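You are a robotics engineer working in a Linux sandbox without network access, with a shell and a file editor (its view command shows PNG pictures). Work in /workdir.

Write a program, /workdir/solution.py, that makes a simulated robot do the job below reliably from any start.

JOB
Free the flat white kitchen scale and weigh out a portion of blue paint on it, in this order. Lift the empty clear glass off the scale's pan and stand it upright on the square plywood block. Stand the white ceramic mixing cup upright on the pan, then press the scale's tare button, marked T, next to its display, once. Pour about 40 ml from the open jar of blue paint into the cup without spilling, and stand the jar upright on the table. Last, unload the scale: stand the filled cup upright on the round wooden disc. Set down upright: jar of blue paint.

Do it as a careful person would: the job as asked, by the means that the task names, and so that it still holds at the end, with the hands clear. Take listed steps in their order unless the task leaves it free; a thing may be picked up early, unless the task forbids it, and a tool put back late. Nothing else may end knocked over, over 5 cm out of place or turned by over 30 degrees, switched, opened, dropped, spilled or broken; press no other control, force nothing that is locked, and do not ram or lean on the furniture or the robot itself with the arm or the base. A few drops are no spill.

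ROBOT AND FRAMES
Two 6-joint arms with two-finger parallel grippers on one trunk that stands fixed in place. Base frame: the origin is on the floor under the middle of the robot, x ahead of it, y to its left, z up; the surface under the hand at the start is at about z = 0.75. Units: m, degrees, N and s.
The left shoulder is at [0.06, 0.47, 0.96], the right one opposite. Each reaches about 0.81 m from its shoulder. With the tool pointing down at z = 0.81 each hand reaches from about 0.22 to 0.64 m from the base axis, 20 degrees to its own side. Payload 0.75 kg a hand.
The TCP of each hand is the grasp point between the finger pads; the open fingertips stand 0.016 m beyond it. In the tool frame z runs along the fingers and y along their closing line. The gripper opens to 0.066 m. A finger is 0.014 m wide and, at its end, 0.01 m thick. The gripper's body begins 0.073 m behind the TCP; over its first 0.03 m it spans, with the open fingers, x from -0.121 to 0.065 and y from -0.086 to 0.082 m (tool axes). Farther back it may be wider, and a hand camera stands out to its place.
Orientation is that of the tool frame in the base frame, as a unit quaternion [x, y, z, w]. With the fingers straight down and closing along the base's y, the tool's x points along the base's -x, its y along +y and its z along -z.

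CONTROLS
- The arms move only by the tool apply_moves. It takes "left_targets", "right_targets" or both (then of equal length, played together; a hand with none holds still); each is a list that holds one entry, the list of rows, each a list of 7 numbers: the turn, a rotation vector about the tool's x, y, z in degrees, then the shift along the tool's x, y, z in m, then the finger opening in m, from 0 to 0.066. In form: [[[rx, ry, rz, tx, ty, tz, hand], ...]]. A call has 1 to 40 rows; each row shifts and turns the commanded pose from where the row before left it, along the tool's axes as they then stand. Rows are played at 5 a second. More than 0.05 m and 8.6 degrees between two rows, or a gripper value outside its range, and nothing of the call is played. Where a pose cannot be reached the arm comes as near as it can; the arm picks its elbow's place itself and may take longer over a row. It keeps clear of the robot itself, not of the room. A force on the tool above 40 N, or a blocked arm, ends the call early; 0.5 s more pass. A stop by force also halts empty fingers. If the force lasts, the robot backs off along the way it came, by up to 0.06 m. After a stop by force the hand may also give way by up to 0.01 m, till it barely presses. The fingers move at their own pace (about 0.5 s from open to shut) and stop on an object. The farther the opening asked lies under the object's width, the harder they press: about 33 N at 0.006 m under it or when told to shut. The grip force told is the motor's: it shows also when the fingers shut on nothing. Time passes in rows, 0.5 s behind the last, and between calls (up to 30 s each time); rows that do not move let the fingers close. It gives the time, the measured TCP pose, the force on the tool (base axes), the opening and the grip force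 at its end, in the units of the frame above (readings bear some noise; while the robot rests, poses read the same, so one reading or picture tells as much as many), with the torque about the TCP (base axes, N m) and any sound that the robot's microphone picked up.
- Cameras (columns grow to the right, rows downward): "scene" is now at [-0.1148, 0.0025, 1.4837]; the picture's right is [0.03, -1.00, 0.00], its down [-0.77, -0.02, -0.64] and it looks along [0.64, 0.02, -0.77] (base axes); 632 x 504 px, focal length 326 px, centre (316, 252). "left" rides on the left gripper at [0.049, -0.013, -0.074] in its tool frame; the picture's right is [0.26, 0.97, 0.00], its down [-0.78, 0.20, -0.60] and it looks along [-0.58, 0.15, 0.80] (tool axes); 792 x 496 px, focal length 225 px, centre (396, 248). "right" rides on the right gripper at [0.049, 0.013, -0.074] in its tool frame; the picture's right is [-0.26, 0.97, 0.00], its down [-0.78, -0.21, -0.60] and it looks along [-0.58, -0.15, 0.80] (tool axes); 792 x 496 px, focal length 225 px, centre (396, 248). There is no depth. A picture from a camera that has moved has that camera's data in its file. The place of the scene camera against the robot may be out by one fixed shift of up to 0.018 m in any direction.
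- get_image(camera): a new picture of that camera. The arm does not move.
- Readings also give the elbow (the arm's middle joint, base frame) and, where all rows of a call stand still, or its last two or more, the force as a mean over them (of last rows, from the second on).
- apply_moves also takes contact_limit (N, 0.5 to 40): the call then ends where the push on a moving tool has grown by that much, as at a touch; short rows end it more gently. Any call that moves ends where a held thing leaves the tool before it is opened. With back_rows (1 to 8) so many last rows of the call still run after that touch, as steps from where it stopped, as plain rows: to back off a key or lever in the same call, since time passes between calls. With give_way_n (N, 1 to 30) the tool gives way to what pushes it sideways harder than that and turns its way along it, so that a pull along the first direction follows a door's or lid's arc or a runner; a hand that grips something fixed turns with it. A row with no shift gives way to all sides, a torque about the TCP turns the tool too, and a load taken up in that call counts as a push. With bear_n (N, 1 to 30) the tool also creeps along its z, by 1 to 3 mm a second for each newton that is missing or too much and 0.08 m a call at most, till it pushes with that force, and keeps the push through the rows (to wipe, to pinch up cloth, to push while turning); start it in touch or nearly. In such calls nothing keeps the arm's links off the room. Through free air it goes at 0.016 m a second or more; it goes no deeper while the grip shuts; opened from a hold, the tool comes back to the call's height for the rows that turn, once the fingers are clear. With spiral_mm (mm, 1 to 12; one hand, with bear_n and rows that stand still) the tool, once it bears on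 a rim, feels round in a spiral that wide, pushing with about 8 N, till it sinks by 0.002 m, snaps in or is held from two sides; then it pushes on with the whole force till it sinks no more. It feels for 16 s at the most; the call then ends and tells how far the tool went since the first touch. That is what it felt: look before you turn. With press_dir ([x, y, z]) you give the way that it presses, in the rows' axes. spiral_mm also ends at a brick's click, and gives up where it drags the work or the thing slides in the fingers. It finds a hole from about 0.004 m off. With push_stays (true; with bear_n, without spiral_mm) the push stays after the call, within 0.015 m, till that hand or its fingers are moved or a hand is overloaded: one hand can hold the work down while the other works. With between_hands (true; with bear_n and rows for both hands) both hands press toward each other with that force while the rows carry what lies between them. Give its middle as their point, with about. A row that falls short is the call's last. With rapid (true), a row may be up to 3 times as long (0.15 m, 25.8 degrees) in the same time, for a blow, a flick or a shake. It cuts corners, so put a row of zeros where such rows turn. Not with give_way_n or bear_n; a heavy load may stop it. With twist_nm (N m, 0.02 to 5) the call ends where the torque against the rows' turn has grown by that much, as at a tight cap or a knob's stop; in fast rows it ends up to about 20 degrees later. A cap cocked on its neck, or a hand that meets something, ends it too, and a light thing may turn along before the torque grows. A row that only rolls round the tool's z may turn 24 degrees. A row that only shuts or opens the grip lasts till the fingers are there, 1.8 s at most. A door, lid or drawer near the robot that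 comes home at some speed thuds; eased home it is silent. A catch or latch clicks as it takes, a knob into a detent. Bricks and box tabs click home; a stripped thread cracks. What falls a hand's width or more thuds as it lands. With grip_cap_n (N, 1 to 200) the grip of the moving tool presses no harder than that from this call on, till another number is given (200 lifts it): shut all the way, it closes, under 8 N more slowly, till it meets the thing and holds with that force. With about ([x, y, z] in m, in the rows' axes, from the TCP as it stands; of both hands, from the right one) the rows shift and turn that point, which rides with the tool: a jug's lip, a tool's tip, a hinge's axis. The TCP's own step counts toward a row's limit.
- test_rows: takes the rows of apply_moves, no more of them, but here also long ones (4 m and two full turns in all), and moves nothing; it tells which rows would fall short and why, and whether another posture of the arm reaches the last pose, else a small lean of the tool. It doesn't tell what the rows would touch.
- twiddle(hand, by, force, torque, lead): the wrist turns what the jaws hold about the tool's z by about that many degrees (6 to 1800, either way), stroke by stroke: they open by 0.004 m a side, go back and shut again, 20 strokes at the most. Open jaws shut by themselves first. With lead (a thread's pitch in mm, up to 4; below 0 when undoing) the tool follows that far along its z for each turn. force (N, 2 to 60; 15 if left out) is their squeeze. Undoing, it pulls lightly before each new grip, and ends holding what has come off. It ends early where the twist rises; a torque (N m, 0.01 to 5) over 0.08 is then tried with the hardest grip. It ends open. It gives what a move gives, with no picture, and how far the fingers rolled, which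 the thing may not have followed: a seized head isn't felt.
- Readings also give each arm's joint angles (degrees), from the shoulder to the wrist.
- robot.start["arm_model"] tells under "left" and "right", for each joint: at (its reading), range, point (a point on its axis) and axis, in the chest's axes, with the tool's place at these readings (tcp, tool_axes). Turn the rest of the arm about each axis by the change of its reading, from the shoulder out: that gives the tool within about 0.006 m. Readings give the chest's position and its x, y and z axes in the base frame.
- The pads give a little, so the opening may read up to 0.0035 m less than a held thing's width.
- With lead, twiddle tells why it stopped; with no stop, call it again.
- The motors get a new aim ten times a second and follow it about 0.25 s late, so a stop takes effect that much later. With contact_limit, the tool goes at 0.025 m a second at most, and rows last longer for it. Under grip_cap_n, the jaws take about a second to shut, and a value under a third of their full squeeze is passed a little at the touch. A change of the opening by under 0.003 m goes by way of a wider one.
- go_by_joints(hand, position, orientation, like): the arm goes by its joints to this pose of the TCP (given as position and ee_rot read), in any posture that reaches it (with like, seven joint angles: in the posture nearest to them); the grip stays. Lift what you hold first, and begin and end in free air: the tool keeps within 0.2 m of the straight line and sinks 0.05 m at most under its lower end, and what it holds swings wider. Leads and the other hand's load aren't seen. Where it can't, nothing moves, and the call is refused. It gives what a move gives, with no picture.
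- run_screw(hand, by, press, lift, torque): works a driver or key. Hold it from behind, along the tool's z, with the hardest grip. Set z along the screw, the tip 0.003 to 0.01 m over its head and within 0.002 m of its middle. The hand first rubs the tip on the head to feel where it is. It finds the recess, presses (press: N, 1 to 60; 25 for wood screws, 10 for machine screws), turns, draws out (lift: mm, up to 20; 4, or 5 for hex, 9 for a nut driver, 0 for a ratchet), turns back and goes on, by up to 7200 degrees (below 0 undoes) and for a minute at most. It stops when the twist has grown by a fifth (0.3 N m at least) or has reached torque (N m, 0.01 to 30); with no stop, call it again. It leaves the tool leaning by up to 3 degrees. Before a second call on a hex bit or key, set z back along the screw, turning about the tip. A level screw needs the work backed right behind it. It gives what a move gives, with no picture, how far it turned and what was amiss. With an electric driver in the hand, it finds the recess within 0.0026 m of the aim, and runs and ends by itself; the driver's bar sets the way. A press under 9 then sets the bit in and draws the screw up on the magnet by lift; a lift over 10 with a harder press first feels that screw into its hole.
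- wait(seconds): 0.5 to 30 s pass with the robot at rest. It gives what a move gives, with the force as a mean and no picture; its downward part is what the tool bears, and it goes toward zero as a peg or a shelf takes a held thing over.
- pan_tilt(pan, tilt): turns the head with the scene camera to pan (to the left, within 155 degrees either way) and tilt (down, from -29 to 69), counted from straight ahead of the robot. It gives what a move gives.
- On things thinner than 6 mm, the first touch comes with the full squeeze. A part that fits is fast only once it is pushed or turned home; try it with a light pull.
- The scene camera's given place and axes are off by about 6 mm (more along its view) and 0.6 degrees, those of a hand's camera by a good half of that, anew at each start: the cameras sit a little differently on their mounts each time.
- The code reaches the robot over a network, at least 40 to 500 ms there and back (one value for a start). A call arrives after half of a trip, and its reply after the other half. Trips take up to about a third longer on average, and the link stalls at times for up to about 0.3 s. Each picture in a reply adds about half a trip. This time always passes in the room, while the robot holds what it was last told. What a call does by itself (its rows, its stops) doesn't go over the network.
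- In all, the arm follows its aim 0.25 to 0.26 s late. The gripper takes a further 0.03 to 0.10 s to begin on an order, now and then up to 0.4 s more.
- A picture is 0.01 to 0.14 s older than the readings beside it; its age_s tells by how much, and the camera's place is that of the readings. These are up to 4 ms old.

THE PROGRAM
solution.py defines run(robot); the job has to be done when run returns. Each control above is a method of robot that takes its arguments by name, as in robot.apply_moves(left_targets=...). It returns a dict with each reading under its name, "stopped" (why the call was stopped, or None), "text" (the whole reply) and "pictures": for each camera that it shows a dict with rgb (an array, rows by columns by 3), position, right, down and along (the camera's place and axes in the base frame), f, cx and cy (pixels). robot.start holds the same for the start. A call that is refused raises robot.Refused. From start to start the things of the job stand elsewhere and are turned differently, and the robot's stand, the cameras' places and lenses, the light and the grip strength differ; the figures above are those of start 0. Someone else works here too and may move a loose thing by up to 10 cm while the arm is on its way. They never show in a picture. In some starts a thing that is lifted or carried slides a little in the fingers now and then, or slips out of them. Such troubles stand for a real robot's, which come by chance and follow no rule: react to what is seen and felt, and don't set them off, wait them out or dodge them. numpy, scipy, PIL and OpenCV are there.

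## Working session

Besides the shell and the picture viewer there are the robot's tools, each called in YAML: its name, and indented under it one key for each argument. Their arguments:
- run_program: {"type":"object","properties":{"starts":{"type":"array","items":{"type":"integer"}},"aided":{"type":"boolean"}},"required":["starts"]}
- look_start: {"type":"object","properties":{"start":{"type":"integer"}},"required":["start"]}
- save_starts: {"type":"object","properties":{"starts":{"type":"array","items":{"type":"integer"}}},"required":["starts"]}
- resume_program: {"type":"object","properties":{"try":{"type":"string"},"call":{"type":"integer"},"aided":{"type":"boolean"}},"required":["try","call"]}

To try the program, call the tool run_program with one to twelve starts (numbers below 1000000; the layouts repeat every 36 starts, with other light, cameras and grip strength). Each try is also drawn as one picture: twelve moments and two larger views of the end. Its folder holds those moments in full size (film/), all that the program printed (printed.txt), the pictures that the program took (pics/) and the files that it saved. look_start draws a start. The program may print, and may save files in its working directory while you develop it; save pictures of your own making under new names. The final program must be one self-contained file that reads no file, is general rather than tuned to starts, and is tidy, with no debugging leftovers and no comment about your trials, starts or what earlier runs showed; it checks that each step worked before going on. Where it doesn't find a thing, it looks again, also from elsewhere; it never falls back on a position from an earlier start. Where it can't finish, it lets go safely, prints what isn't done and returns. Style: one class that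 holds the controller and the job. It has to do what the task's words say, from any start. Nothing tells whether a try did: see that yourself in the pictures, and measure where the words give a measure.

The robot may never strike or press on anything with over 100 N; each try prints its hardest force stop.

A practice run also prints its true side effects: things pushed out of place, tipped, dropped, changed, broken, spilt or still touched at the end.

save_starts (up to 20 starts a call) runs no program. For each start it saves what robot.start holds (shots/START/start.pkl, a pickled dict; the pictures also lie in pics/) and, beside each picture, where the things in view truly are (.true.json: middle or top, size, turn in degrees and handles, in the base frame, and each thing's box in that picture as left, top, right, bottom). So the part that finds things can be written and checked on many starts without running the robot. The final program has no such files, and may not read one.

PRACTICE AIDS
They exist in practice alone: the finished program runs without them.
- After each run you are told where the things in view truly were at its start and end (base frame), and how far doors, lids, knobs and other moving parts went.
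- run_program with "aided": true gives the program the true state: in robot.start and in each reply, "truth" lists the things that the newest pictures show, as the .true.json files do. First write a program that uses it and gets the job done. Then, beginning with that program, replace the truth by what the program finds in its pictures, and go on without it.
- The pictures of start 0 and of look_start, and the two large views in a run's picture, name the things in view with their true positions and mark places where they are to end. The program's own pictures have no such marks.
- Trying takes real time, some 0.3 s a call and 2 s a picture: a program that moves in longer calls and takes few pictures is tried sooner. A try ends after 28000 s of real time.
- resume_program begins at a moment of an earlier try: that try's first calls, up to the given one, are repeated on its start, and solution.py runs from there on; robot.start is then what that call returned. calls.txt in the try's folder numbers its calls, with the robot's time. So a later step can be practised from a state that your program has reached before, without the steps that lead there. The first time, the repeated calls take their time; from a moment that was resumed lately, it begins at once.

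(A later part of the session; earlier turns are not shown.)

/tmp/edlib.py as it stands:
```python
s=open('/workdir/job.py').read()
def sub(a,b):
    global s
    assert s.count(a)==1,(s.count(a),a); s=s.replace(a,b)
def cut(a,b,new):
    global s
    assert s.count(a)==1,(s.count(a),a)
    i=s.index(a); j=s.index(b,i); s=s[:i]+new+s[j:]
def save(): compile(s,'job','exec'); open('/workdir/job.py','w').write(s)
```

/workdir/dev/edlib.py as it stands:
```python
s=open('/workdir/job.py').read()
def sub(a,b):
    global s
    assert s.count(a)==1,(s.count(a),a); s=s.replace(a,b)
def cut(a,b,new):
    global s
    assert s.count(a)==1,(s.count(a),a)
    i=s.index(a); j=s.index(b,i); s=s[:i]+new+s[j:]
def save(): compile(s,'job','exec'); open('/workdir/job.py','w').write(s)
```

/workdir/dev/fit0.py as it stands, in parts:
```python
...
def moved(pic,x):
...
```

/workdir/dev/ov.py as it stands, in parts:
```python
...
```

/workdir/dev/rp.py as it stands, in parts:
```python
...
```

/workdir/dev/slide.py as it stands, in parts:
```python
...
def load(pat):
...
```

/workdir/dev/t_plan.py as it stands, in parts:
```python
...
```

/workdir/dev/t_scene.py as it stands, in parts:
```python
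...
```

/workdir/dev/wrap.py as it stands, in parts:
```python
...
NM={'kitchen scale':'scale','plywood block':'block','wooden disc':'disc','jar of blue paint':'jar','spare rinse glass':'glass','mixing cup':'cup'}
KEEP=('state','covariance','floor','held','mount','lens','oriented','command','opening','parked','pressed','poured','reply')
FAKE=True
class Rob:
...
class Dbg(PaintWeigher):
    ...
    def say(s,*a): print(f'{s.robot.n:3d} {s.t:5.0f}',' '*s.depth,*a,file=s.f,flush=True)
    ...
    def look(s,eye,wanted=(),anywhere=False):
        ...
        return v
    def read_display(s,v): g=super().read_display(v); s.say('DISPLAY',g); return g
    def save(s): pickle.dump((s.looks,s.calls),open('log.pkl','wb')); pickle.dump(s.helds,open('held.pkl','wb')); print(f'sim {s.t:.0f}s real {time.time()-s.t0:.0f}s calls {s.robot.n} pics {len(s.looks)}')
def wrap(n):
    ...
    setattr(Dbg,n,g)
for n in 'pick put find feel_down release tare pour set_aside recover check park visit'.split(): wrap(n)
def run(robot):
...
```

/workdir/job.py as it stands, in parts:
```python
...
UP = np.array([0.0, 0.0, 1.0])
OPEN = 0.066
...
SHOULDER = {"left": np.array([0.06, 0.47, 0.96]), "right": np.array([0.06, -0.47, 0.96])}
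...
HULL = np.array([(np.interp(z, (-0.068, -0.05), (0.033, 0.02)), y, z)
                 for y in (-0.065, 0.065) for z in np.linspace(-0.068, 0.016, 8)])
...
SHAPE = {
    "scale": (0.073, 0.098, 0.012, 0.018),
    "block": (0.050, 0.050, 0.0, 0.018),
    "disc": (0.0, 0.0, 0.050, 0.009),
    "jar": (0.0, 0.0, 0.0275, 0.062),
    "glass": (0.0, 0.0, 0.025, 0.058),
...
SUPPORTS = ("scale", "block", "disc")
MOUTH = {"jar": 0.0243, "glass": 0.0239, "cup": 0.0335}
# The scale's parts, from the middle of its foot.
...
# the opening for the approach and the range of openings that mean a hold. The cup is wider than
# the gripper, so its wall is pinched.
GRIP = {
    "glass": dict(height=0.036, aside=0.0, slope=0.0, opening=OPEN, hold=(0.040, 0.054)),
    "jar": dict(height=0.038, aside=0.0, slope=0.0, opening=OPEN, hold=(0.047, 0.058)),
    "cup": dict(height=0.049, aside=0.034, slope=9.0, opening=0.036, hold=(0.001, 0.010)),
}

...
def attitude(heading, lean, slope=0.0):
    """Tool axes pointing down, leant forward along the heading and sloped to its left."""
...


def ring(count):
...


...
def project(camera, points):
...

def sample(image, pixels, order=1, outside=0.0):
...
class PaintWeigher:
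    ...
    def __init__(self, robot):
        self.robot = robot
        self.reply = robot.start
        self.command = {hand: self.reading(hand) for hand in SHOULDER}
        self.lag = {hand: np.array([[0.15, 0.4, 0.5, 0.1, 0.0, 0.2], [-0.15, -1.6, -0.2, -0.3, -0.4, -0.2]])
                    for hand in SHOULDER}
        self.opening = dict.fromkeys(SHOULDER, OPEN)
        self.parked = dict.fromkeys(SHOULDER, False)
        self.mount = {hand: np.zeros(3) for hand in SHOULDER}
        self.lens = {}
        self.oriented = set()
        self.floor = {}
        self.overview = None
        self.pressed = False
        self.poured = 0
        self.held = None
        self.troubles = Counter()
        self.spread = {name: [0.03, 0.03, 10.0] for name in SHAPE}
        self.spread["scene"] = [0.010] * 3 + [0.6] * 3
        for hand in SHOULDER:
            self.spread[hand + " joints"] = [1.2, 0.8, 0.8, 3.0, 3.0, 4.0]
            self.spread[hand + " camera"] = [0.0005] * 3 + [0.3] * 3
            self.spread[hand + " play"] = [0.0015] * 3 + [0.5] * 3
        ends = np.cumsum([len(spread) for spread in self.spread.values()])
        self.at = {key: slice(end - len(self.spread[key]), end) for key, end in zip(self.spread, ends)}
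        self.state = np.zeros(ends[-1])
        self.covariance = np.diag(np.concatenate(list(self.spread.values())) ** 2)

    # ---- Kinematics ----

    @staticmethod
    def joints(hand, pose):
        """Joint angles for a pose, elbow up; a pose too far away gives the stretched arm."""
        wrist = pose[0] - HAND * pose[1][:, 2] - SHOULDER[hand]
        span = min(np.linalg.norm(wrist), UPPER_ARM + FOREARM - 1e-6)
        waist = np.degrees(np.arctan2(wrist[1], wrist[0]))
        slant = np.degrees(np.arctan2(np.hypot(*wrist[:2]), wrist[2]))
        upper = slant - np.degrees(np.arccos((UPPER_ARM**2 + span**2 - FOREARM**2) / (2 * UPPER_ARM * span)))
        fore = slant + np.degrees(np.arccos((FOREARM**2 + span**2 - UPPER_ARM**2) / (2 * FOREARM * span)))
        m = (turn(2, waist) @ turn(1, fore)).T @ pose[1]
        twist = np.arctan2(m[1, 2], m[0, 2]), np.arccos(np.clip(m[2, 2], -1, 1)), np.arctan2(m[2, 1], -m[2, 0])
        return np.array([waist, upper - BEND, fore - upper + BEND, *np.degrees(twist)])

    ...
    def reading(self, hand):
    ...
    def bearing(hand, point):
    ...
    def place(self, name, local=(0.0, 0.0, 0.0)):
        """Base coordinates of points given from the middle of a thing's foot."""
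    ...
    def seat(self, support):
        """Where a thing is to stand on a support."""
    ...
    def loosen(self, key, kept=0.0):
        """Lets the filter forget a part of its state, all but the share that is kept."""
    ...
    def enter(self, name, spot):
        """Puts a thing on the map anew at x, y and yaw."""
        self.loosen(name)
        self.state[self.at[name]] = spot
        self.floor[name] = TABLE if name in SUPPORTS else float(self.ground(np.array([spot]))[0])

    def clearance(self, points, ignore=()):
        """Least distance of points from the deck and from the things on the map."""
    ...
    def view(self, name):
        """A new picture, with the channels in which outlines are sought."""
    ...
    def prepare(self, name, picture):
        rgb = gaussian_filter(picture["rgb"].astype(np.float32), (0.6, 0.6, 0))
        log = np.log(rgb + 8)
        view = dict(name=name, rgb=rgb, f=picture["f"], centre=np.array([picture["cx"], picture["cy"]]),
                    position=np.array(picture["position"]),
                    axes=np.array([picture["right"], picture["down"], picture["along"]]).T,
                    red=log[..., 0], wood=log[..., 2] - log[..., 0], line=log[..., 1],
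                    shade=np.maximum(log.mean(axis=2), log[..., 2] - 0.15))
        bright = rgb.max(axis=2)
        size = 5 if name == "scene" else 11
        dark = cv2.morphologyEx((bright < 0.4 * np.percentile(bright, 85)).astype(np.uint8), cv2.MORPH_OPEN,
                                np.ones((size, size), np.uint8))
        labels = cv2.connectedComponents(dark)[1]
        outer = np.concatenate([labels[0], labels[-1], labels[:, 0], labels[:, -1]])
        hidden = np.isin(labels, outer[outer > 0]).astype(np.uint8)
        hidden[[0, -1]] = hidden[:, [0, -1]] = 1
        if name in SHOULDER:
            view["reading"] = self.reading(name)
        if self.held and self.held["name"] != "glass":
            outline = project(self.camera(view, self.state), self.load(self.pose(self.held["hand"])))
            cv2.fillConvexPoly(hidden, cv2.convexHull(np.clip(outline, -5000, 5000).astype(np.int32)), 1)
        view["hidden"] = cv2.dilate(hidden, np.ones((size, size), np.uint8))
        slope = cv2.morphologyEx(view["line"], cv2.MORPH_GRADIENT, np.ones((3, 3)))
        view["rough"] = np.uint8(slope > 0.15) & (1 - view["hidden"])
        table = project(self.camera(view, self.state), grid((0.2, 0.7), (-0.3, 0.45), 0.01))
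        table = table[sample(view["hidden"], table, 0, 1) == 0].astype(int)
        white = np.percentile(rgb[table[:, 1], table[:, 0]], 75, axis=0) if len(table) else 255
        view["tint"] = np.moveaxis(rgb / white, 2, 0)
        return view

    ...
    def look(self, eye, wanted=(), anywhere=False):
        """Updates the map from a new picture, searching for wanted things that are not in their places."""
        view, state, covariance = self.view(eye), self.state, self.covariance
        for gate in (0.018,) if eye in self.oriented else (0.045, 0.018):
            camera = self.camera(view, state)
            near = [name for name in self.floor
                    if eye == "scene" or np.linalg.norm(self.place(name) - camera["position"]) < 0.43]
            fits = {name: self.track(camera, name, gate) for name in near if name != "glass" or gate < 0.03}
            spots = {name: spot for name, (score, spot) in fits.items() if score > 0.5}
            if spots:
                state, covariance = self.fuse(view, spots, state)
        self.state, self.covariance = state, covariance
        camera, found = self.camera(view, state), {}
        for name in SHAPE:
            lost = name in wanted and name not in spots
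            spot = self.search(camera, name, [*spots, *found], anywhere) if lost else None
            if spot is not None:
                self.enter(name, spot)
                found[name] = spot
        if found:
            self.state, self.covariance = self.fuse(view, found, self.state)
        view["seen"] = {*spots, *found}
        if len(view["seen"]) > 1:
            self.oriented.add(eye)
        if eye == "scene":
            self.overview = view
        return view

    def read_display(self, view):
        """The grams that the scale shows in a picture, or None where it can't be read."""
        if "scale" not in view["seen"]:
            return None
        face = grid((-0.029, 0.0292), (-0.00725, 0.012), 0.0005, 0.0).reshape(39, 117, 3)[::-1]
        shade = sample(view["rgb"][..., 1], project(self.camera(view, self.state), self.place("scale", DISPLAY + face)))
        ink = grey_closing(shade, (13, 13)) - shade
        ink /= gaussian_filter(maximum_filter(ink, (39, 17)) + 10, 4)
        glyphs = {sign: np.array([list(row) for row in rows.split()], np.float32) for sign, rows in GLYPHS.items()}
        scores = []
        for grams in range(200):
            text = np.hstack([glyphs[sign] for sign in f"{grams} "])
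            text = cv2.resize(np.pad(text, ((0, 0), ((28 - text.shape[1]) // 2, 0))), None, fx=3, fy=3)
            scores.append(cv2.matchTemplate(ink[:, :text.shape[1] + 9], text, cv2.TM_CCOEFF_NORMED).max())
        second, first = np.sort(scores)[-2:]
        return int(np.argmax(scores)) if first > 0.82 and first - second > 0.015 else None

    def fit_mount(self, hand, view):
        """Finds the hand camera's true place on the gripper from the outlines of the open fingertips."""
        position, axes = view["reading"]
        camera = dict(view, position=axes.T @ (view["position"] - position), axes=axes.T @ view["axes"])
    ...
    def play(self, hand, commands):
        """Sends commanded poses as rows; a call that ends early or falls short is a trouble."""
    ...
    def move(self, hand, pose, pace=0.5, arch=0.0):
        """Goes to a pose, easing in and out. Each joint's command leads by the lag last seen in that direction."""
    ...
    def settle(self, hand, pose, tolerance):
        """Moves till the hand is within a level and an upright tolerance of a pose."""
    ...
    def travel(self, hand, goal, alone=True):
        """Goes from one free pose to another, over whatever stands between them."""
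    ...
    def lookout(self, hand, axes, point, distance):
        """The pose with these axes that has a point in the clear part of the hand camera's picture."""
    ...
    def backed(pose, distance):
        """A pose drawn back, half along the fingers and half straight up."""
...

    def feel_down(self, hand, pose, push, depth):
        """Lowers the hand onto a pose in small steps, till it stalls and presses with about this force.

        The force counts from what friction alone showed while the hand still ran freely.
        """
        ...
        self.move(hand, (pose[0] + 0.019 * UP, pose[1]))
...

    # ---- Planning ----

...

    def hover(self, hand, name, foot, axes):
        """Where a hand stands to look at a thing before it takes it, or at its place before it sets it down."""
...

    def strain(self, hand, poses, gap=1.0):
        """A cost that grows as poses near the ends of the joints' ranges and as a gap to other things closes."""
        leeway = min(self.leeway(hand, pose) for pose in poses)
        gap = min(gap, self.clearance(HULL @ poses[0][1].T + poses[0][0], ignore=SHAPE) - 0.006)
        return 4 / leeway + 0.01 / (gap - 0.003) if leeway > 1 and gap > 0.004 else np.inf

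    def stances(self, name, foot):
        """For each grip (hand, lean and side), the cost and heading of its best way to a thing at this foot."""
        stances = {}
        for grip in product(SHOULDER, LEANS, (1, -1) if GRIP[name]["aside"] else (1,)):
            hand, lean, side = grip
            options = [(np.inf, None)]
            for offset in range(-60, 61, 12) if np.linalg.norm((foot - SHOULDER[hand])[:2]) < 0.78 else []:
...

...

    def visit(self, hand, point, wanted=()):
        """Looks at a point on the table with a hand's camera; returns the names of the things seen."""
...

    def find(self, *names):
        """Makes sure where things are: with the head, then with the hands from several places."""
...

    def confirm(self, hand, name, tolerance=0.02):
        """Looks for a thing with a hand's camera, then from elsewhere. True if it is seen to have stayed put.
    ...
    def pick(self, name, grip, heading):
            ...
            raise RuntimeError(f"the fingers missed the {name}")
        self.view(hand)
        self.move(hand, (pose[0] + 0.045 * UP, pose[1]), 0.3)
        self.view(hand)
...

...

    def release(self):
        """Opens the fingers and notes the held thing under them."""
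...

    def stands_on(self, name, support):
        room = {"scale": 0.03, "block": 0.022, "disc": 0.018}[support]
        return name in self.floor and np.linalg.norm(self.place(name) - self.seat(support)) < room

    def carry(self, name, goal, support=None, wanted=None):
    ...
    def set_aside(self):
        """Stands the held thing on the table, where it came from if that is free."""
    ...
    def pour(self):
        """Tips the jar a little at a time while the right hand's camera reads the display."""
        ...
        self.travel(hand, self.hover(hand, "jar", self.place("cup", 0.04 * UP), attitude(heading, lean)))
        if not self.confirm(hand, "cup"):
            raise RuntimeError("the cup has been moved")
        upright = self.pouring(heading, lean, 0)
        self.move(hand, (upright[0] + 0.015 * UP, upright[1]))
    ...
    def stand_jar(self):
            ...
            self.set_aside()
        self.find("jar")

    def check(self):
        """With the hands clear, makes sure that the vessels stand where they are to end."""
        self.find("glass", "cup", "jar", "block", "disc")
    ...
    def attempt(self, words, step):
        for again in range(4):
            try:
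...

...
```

View /tmp/m.png

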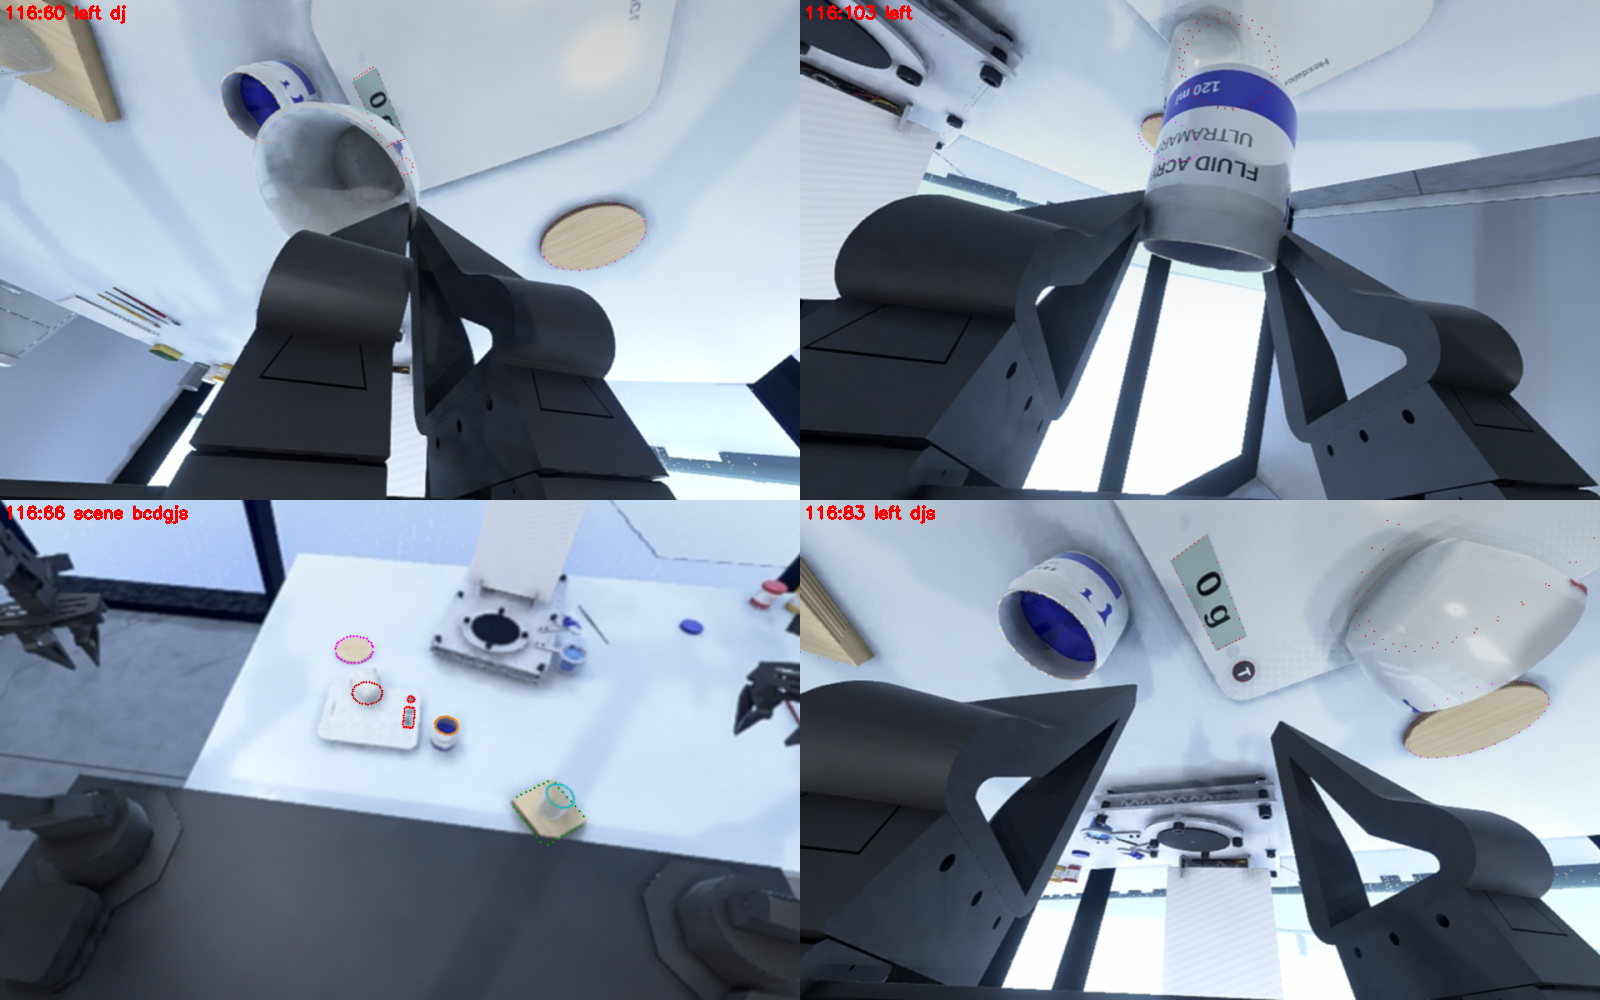

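```bash
cd /workdir/dev; cat > sl3.py <<'E'
from rp import *
P=pickle.load(open('/tmp/pairs.pkl','rb'))
S=np.arange(-0.004,0.036,0.001)
def wall(p,view,slides,taper,face):
    h=p['held']; name=h['name']; _,_,radius,height=SHAPE[name]
    hs=np.arange(-0.002,height+0.003,0.001)[:,None,None]
    R=ring(60); local=(radius-0.001-taper[name]*(height-hs))*R+hs*UP
    eye=(p['lens']['position']-h['foot'])@h['axes']
    use=(((eye-local)*R).sum(-1)>0.01)|(name!='jar')|(not face)
    px=project(p['lens'],(local-slides[:,None,None,None]*UP)@h['axes'].T+h['foot'])
    g=sample(view['line'],px); ok=(sample(view['hidden'],px,0,1)==0)&use
    d=np.tanh(np.gradient(g,axis=1)/0.05)*ok; d=d.reshape(len(slides),-1)
    return d/(np.linalg.norm(d,axis=1,keepdims=True)+1e-6)
for taper,face in (({'cup':.22,'glass':.04,'jar':0},True),({'cup':.16,'glass':0,'jar':0},True),({'cup':.16,'glass':0,'jar':0},False),({'cup':0,'glass':0,'jar':0},False)):
    print(taper,face)
    for name in ('glass','cup','jar'):
        o=[]
        for p in P:
            if p['held']['name']==name:
                c=wall(p,p['new'],S,taper,face)@wall(p,p['ref'],np.zeros(1),taper,face)[0]; o.append((-p['off'][2]*1000,S[c.argmax()]*1000,c.max()*100))
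        o=np.array(o); good=o[:,2]>25
        print('  ',name,'n',len(o),'sure',good.sum(),'err>5:',[tuple(np.round(x).astype(int).tolist()) for x in o[good&(abs(o[:,0]-o[:,1])>5)]],'unsure true',np.round(o[~good,0]).astype(int).tolist(),'min c',round(o[good,2].min()))
E
OMP_NUM_THREADS=1 python sl3.py
```

```text
{'cup': 0.22, 'glass': 0.04, 'jar': 0} True
   glass n 28 sure 7 err>5: [] unsure true [17, 18, 17, 17, 17, 18, 18, 18, 13, 14, 13, 19, 19, 21, -7, 10, 11, 30, 30, 33, 21] min c 48
   cup n 45 sure 45 err>5: [(9, -4, 36), (2, -4, 49), (6, 0, 33), (7, 1, 31)] unsure true [] min c 31
   jar n 26 sure 24 err>5: [(17, 23, 67), (17, 23, 66)] unsure true [11, 12] min c 27
{'cup': 0.16, 'glass': 0, 'jar': 0} True
   glass n 28 sure 7 err>5: [] unsure true [17, 18, 17, 17, 17, 18, 18, 18, 13, 14, 13, 19, 19, 21, -7, 10, 11, 30, 30, 33, 21] min c 46
   cup n 45 sure 45 err>5: [(12, 6, 29), (9, 3, 30), (2, -4, 50), (6, 1, 33)] unsure true [] min c 29
   jar n 26 sure 24 err>5: [(17, 23, 67), (17, 23, 66)] unsure true [11, 12] min c 27
{'cup': 0.16, 'glass': 0, 'jar': 0} False
   glass n 28 sure 7 err>5: [] unsure true [17, 18, 17, 17, 17, 18, 18, 18, 13, 14, 13, 19, 19, 21, -7, 10, 11, 30, 30, 33, 21] min c 46
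   cup n 45 sure 45 err>5: [(12, 6, 29), (9, 3, 30), (2, -4, 50), (6, 1, 33)] unsure true [] min c 29
   jar n 26 sure 10 err>5: [] unsure true [13, 14, 12, 11, 12, 18, 18, 18, 8, 18, 19, 19, 9, 8, 14, 13] min c 26
{'cup': 0, 'glass': 0, 'jar': 0} False
   glass n 28 sure 7 err>5: [] unsure true [17, 18, 17, 17, 17, 18, 18, 18, 13, 14, 13, 19, 19, 21, -7, 10, 11, 30, 30, 33, 21] min c 46
   cup n 45 sure 38 err>5: [(11, 6, 38), (6, 0, 32), (7, 0, 26)] unsure true [12, 9, 14, 2, 11, 9, 13] min c 26
   jar n 26 sure 10 err>5: [] unsure true [13, 14, 12, 11, 12, 18, 18, 18, 8, 18, 19, 19, 9, 8, 14, 13] min c 26
```

```bash
cd /workdir; python - <<'E'
exec(open('/workdir/dev/edlib.py').read())
sub('''    "glass": dict(height=0.036, aside=0.0, slope=0.0, opening=OPEN, hold=(0.040, 0.054)),''','''    "glass": dict(height=0.032, aside=0.0, slope=0.0, opening=OPEN, hold=(0.040, 0.054)),''')
sub('''    "cup": dict(height=0.049, aside=0.034, slope=9.0, opening=0.036, hold=(0.001, 0.010)),
''','''    "cup": dict(height=0.037, aside=0.032, slope=9.0, opening=0.036, hold=(0.001, 0.010)),
    "filled cup": dict(height=0.048, aside=0.034, slope=9.0, opening=0.036, hold=(0.001, 0.010)),
''')
sub("# the gripper, so its wall is pinched.","# the gripper, so its wall is pinched, and once it is filled only above the paint.")
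sub("        self.floor = {}\n","        self.floor = {}\n        self.upright = set()\n")
sub('''        self.loosen(name)
        self.state[self.at[name]] = spot
''','''        self.loosen(name)
        self.upright.discard(name)
        self.state[self.at[name]] = spot
''')
sub('''        if name in SHOULDER:
            view["reading"] = self.reading(name)
''','''        view["robot"] = cv2.dilate(hidden, np.ones((size, size), np.uint8))
        if name in SHOULDER:
            view["reading"] = self.reading(name)
''')
sub('''        if eye == "scene":
            self.overview = view
        return view
''','''        if eye == "scene":
            self.overview = view
        else:
            self.upright |= view["seen"]
        return view

    def wall(self, slides):
        """The pattern of edges up the held thing's wall in a new picture, had it slid down by each of these lengths."""
        held, view = self.held, self.view(self.held["hand"])
        _, _, radius, height = SHAPE[held["name"]]
        heights = np.arange(-0.002, height + 0.003, 0.001)[:, None, None]
        radii = radius - 0.001 - np.tan(np.radians(GRIP[held["name"]]["slope"])) * (height - heights)
        points = radii * ring(60) + (heights - slides[:, None, None, None]) * UP
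        pixels = project(self.lens[held["hand"]], points @ held["axes"].T + held["foot"])
        edges = np.tanh(np.gradient(sample(view["line"], pixels), axis=1) / 0.05)
        pattern = (edges * (sample(view["robot"], pixels, 0, 1) == 0)).reshape(len(slides), -1)
        return pattern / (np.linalg.norm(pattern, axis=1, keepdims=True) + 1e-6)

    def has_slid(self):
        """Whether the held thing is no longer seen where it sat in the fingers when they closed."""
        slides = np.arange(-0.004, 0.036, 0.001)
        likeness = self.wall(slides) @ self.held["pattern"]
        return likeness.max() < 0.25 or slides[likeness.argmax()] > 0.009
''')
cut("    def feel_down(self","    # ---- Planning",'''    def feel_down(self, hand, pose, push, depth, early=0.0):
        """Lowers the hand onto a pose in small steps, till it stalls and presses with about this force.

        The force counts from what friction alone showed while the hand still ran freely. The steps
        begin higher where the touch may come early.
        """
        self.settle(hand, (pose[0] + (0.036 + early) * UP, pose[1]), (0.003, 0.008))
        self.move(hand, (pose[0] + (0.019 + early) * UP, pose[1]))
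        free, stalled = [6.0], 0
        for _ in range(40):
            before, force = self.pose(hand)[0], self.reply[hand + "_ft_force"][2]
            height = before[2] - pose[0][2]
            needed = max(free[-2:]) + push + 3 * (stalled == 1) + 4 * (height > 0.009 + early)
            if force > 17 or (stalled and force > needed):
                return
            if not stalled:
                free.append(force if 2.5 < force < 8 else 6.0)
            if height < -depth:
                break
            astray = (pose[0] - before) * [1, 1, 0]
            drop = 0.005 if height > 0.010 + early or force < 0 else 0.003
            step = 0.5 * astray * (np.linalg.norm(astray) > 0.0015 and not stalled) - drop * UP
            self.play(hand, [(self.command[hand][0] + step, self.command[hand][1])] * 3)
            stalled = stalled + 1 if before[2] - self.pose(hand)[0][2] < 0.5 * drop else 0
        raise RuntimeError("nothing was felt where it should be")

''')
sub('''    @staticmethod
    def grasp(name, foot, heading, lean, side):
        """The pose in which a hand holds a thing that stands at this foot."""
        grip = GRIP[name]
''','''    def grasp(self, name, foot, heading, lean, side):
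        """The pose in which a hand holds a thing that stands at this foot."""
        grip = GRIP["filled cup" if name == "cup" and self.poured else name]
''')
cut("    def strain(self","    def stances(self",'''    def strain(self, hand, poses, gap=1.0):
        """A cost that grows as poses near the ends of the joints' ranges and as a gap to other things closes.

        A nearly straight elbow costs more, since there the joints' friction reads as a large force.
        """
        leeway = min(self.leeway(hand, pose) for pose in poses)
        gap = min(gap, self.clearance(HULL @ poses[0][1].T + poses[0][0], ignore=SHAPE) - 0.006)
        if leeway < 1 or gap < 0.004:
            return np.inf
        return 4 / leeway + 0.01 / (gap - 0.003) + 0.02 * max(0.0, 52 - self.joints(hand, poses[0])[2])

''')
cut("        self.view(hand)\n        self.move(hand, (pose[0] + 0.045","    def release(self",'''        self.held["pattern"] = self.wall(np.zeros(1))[0]
        for goal, pace in ((pose[0] + 0.045 * UP, pose[1]), 0.3), (self.held["hover"], 0.4):
            self.move(hand, goal, pace)
            if self.needs_new_grip():
                self.set_down(foot, heading)
                return False
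        return True

    def needs_new_grip(self):
        """Whether the held thing has slid and is to be taken anew, which is done a few times at most."""
        name = self.held["name"]
        if self.troubles[name, "slid"] >= 3 or not self.has_slid():
            return False
        print(f"The {name} has slid in the fingers and is taken anew.")
        self.troubles[name, "slid"] += 1
        return True

    def put(self, foot, heading, support=None):
        """Takes the held thing to a support or a spot of the table; False if the support has been moved."""
        name, (hand, lean, side) = self.held["name"], self.held["grip"]
        self.travel(hand, self.hover(hand, name, foot, self.grasp(name, foot, heading, lean, side)[1]))
        if support and not self.confirm(hand, support):
            return False
        self.set_down(self.seat(support) if support else foot, heading)
        return True

    def set_down(self, foot, heading):
        """Lowers the held thing till it stands, lets go and looks at it."""
        name, (hand, lean, side) = self.held["name"], self.held["grip"]
        self.feel_down(hand, self.grasp(name, foot, heading, lean, side), 2.0, 0.008, 0.025 * self.has_slid())
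        pose = self.pose(hand)
        self.release()
        self.move(hand, self.backed(pose, 0.045), 0.3)
        self.move(hand, self.hover(hand, name, foot, pose[1]))
        self.confirm(hand, name)

''')
sub('''    def stands_on(self, name, support):
        room = {"scale": 0.03, "block": 0.022, "disc": 0.018}[support]
        return name in self.floor and np.linalg.norm(self.place(name) - self.seat(support)) < room
''','''    def inspect(self, name):
        """Makes sure that a hand's camera has seen a vessel's rim; the head can't tell if it stands upright."""
        for lean in (0, 20, 35):
            if name in self.upright:
                return
            if self.held:
                self.set_aside()
            self.visit("left" if self.place(name)[1] > 0 else "right", self.place(name), [name], lean)
        if name not in self.upright:
            raise RuntimeError(f"the {name} is not seen to stand upright")

    def stands_on(self, name, support):
        """Whether a vessel stands upright and well within a support."""
        def within():
            return np.linalg.norm(self.place(name) - self.seat(support)) < ROOM[support]

        if name not in self.floor or not within():
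            return False
        self.inspect(name)
        return within()
''')
sub('''MOUTH = {''','''ROOM = {"scale": 0.03, "block": 0.022, "disc": 0.018}
MOUTH = {''')
cut("    def visit(self","    def find(self",'''    def visit(self, hand, point, wanted=(), least_lean=0):
        """Looks at a point on the table with a hand's camera; returns the names of the things seen."""
        poses = [self.lookout(hand, attitude(self.bearing(hand, point) * share, lean), point, 0.30)
                 for share in (0.5, 1.0) for lean in (0, 15, 30, 45) if lean >= least_lean]
        self.travel(hand, next((pose for pose in poses if self.leeway(hand, pose) > 8), poses[-1]))
        return self.look(hand, wanted, anywhere=True)["seen"]

''')
sub("for lean in (0, 20, 35):","for lean in (0, 15, 30):")
sub('''        if not self.confirm(hand, "cup"):
            raise RuntimeError("the cup has been moved")
''','''        if not self.confirm(hand, "cup") or "cup" not in self.upright:
            raise RuntimeError("the cup has been moved")
        if self.needs_new_grip():
            self.set_aside()
            return self.pour()
''')
sub('''        self.find("jar")

''','''        self.find("jar")
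        self.inspect("jar")

''')
sub("for again in range(4):","for again in range(6):")
save()
E
cd dev; sed -i "s/^FAKE=True/FAKE=False/; s/'floor','held',/'floor','upright','held',/" wrap.py; sed -i "s/'pick put find/'pick put set_down inspect find/" wrap.py
python - <<'E'
s=open('/workdir/dev/wrap.py').read()
s=s.replace("    def read_display(s,v)","    def has_slid(s): r=super().has_slid(); r and s.say('SLID',s.helds[-1]['off']); return r\n    def read_display(s,v)")
open('/workdir/dev/wrap.py','w').write(s)
E
OMP_NUM_THREADS=1 timeout 560 python t_plan.py "range(36)" | sed 's/| 20:.*@[0-9]* | c/| c/' | cut -c1-150
```

```text
0 g: r45(0,1.3)[1.4] | c: l10+(0,0.3)[0.9] | j: l45(0,1.9) | c: l20-(0,0.9)[1.1] 5s
1 g: l38(-48,1.3)[1.1] | c: l0+(0,0.2)[0.8] | j: l45(24,1.2) | c: l10+(0,0.9)[1.0] 5s
2 g: l30(-48,1.3)[1.1] | c: l0+(0,0.3)[0.8] | j: l38(12,1.1) | c: l20+(0,1.0)[1.1] 3s
3 g: r45(0,1.3)[1.3] | c: l0+(0,0.2)[1.0] | j: l45(24,0.9) | c: l20+(0,0.9)[1.0] 3s
4 g: l10(0,1.0) r0(0,0.5)[0.9] | c: l0+(0,0.2)[0.8] | j: l45(24,0.8) | c: l0+(0,0.8)[0.9] 10s
5 g: l45(48,1.3)[1.3] | c: l0+(0,0.4)[0.8] | j: l45(0,1.4) | c: l20+(0,1.0)[1.0] 4s
6 g: l10(0,0.9) r10(0,0.4)[0.9] | c: l0+(0,0.2)[0.8] | j: l45(24,1.1) | c: l10-(0,0.9)[0.9] 13s
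7 g: l30(-48,1.3)[1.2] | c: l0+(0,0.3)[0.8] | j: l38(0,0.9) | c: l10-(0,0.9)[0.9] 4s
8 g: r45(0,1.3)[2.1] | c: l0+(0,0.2)[1.0] | j: l45(24,1.0) | c: l38-(24,1.1)[1.1] 8s
9 g: l45(-48,1.3)[1.7] | c: l0+(0,0.4)[0.8] | j: l20(60,0.8) | c: l10-(0,0.9)[1.0] 3s
10 g: r45(0,2.4)[1.3] | c: l0+(-60,1.2)[0.8] | j: l45(60,1.1) | c: l0-(0,0.8)[0.8] 6s
11 g: l20(0,1.2)[1.2] | c: l-15-(36,0.8)[0.9] | j: l45(36,1.0) | c: l0-(0,0.8)[0.8] 5s
12 g: l10(0,1.0) r0(12,0.5)[0.9] | c: l0+(-60,1.2)[0.8] | j: l45(24,1.0) | c: l0-(0,0.8)[0.8] 10s
13 g: l10(0,1.0) r0(0,0.4)[0.9] | c: l0+(0,0.3)[0.8] | j: l45(24,1.0) | c: l0-(0,0.8)[0.8] 13s
14 g: l45(48,1.3)[1.9] | c: l0+(-60,1.0)[0.8] | j: l30(-24,0.9) | c: l10+(0,0.9)[0.9] 3s
15 g: r45(0,1.3)[1.5] | c: l0+(0,0.4)[1.0] | j: r10(0,0.4) l45(24,0.9) | c: l10-(0,0.9)[0.9] 8s
16 g: r38(0,1.2)[1.3] | c: l0+(0,0.7)[0.8] | j: l38(24,0.8) | c: l10-(0,0.9)[0.9] 3s
17 g: l20(0,1.1)[1.2] | c: l0+(0,0.3)[0.8] | j: r10(12,0.5) l38(-12,1.1) | c: l10+(0,0.9)[0.9] 4s
18 g: r45(0,2.4)[1.3] | c: l-15+(0,0.5)[1.1] | j: l45(36,1.0) | c: l20-(0,1.0)[0.9] 4s
19 g: l30(-36,1.2)[1.2] | c: l0+(0,0.2)[1.0] | j: r0(0,0.5) l45(-24,1.4) | c: l20-(0,0.9)[1.2] 4s
20 g: l10(0,0.9) r0(0,0.5)[0.9] | c: l0+(0,0.3)[0.8] | j: l38(24,0.8) | c: l0-(0,0.8)[0.8] 12s
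21 g: l30(-48,1.3)[1.2] | c: l0+(0,0.3)[0.8] | j: l45(24,1.3) | c: l0-(0,0.8)[0.8] 6s
22 g: l45(48,1.3)[1.7] | c: l0+(-36,0.7)[0.8] | j: l45(36,1.0) | c: l10-(0,0.9)[1.0] 5s
23 g: l10(0,0.9) r0(0,0.4)[0.9] | c: l0+(0,0.3)[0.8] | j: l38(24,0.9) | c: l0-(0,0.8)[0.8] 12s
24 g: r45(0,2.4)[1.3] | c: l0+(0,0.2)[0.8] | j: l38(24,0.8) | c: l10-(0,0.9)[0.9] 6s
25 g: l10(0,1.0) r0(0,0.4)[1.0] | c: l0+(0,0.2)[0.8] | j: l45(-36,1.2) | c: l10-(0,0.9)[0.9] 8s
26 g: l20(0,1.1)[1.1] | c: l0-(12,0.7)[0.8] | j: l45(-24,2.7) | c: l10+(0,0.9)[0.9] 4s
27 g: l10(0,0.9) r0(-12,0.6)[0.9] | c: l0+(0,0.3)[0.8] | j: l45(24,1.1) | c: l10+(0,0.9)[0.9] 8s
28 g: r38(0,1.1)[1.3] | c: l0+(-48,0.7)[0.8] | j: l38(12,0.9) | c: l0-(0,0.8)[0.8] 4s
29 g: l20(0,1.1)[1.2] | c: l0+(0,0.4)[0.8] | j: l45(-24,1.4) | c: l20+(0,1.0)[1.1] 3s
30 g: l30(-48,1.3) r0(0,0.4)[0.9] | c: l0+(0,0.5)[0.8] | j: l20(60,0.8) | c: l10-(0,0.9)[1.0] 9s
31 g: l20(0,1.1)[1.4] | c: l0+(0,0.3)[0.8] | j: l45(0,1.4) | c: l10-(0,0.9)[1.0] 3s
32 g: l20(0,1.1)[1.2] | c: l0+(0,0.2)[0.8] | j: l38(24,0.9) | c: l38-(24,1.1)[1.1] 3s
33 g: l45(36,1.2)[1.3] | c: l0+(0,0.2)[1.0] | j: r10(0,0.4) l45(24,1.0) | c: l20-(0,0.9)[0.9] 6s
34 g: r45(0,2.4)[1.3] | c: l0+(0,0.2)[0.8] | j: l45(24,1.1) | c: l10-(0,0.9)[0.9] 5s
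35 g: l30(-48,1.3)[1.1] | c: l0-(24,0.7)[0.8] | j: l38(24,0.9) | c: l30+(-24,1.1)[1.1] 2s
```

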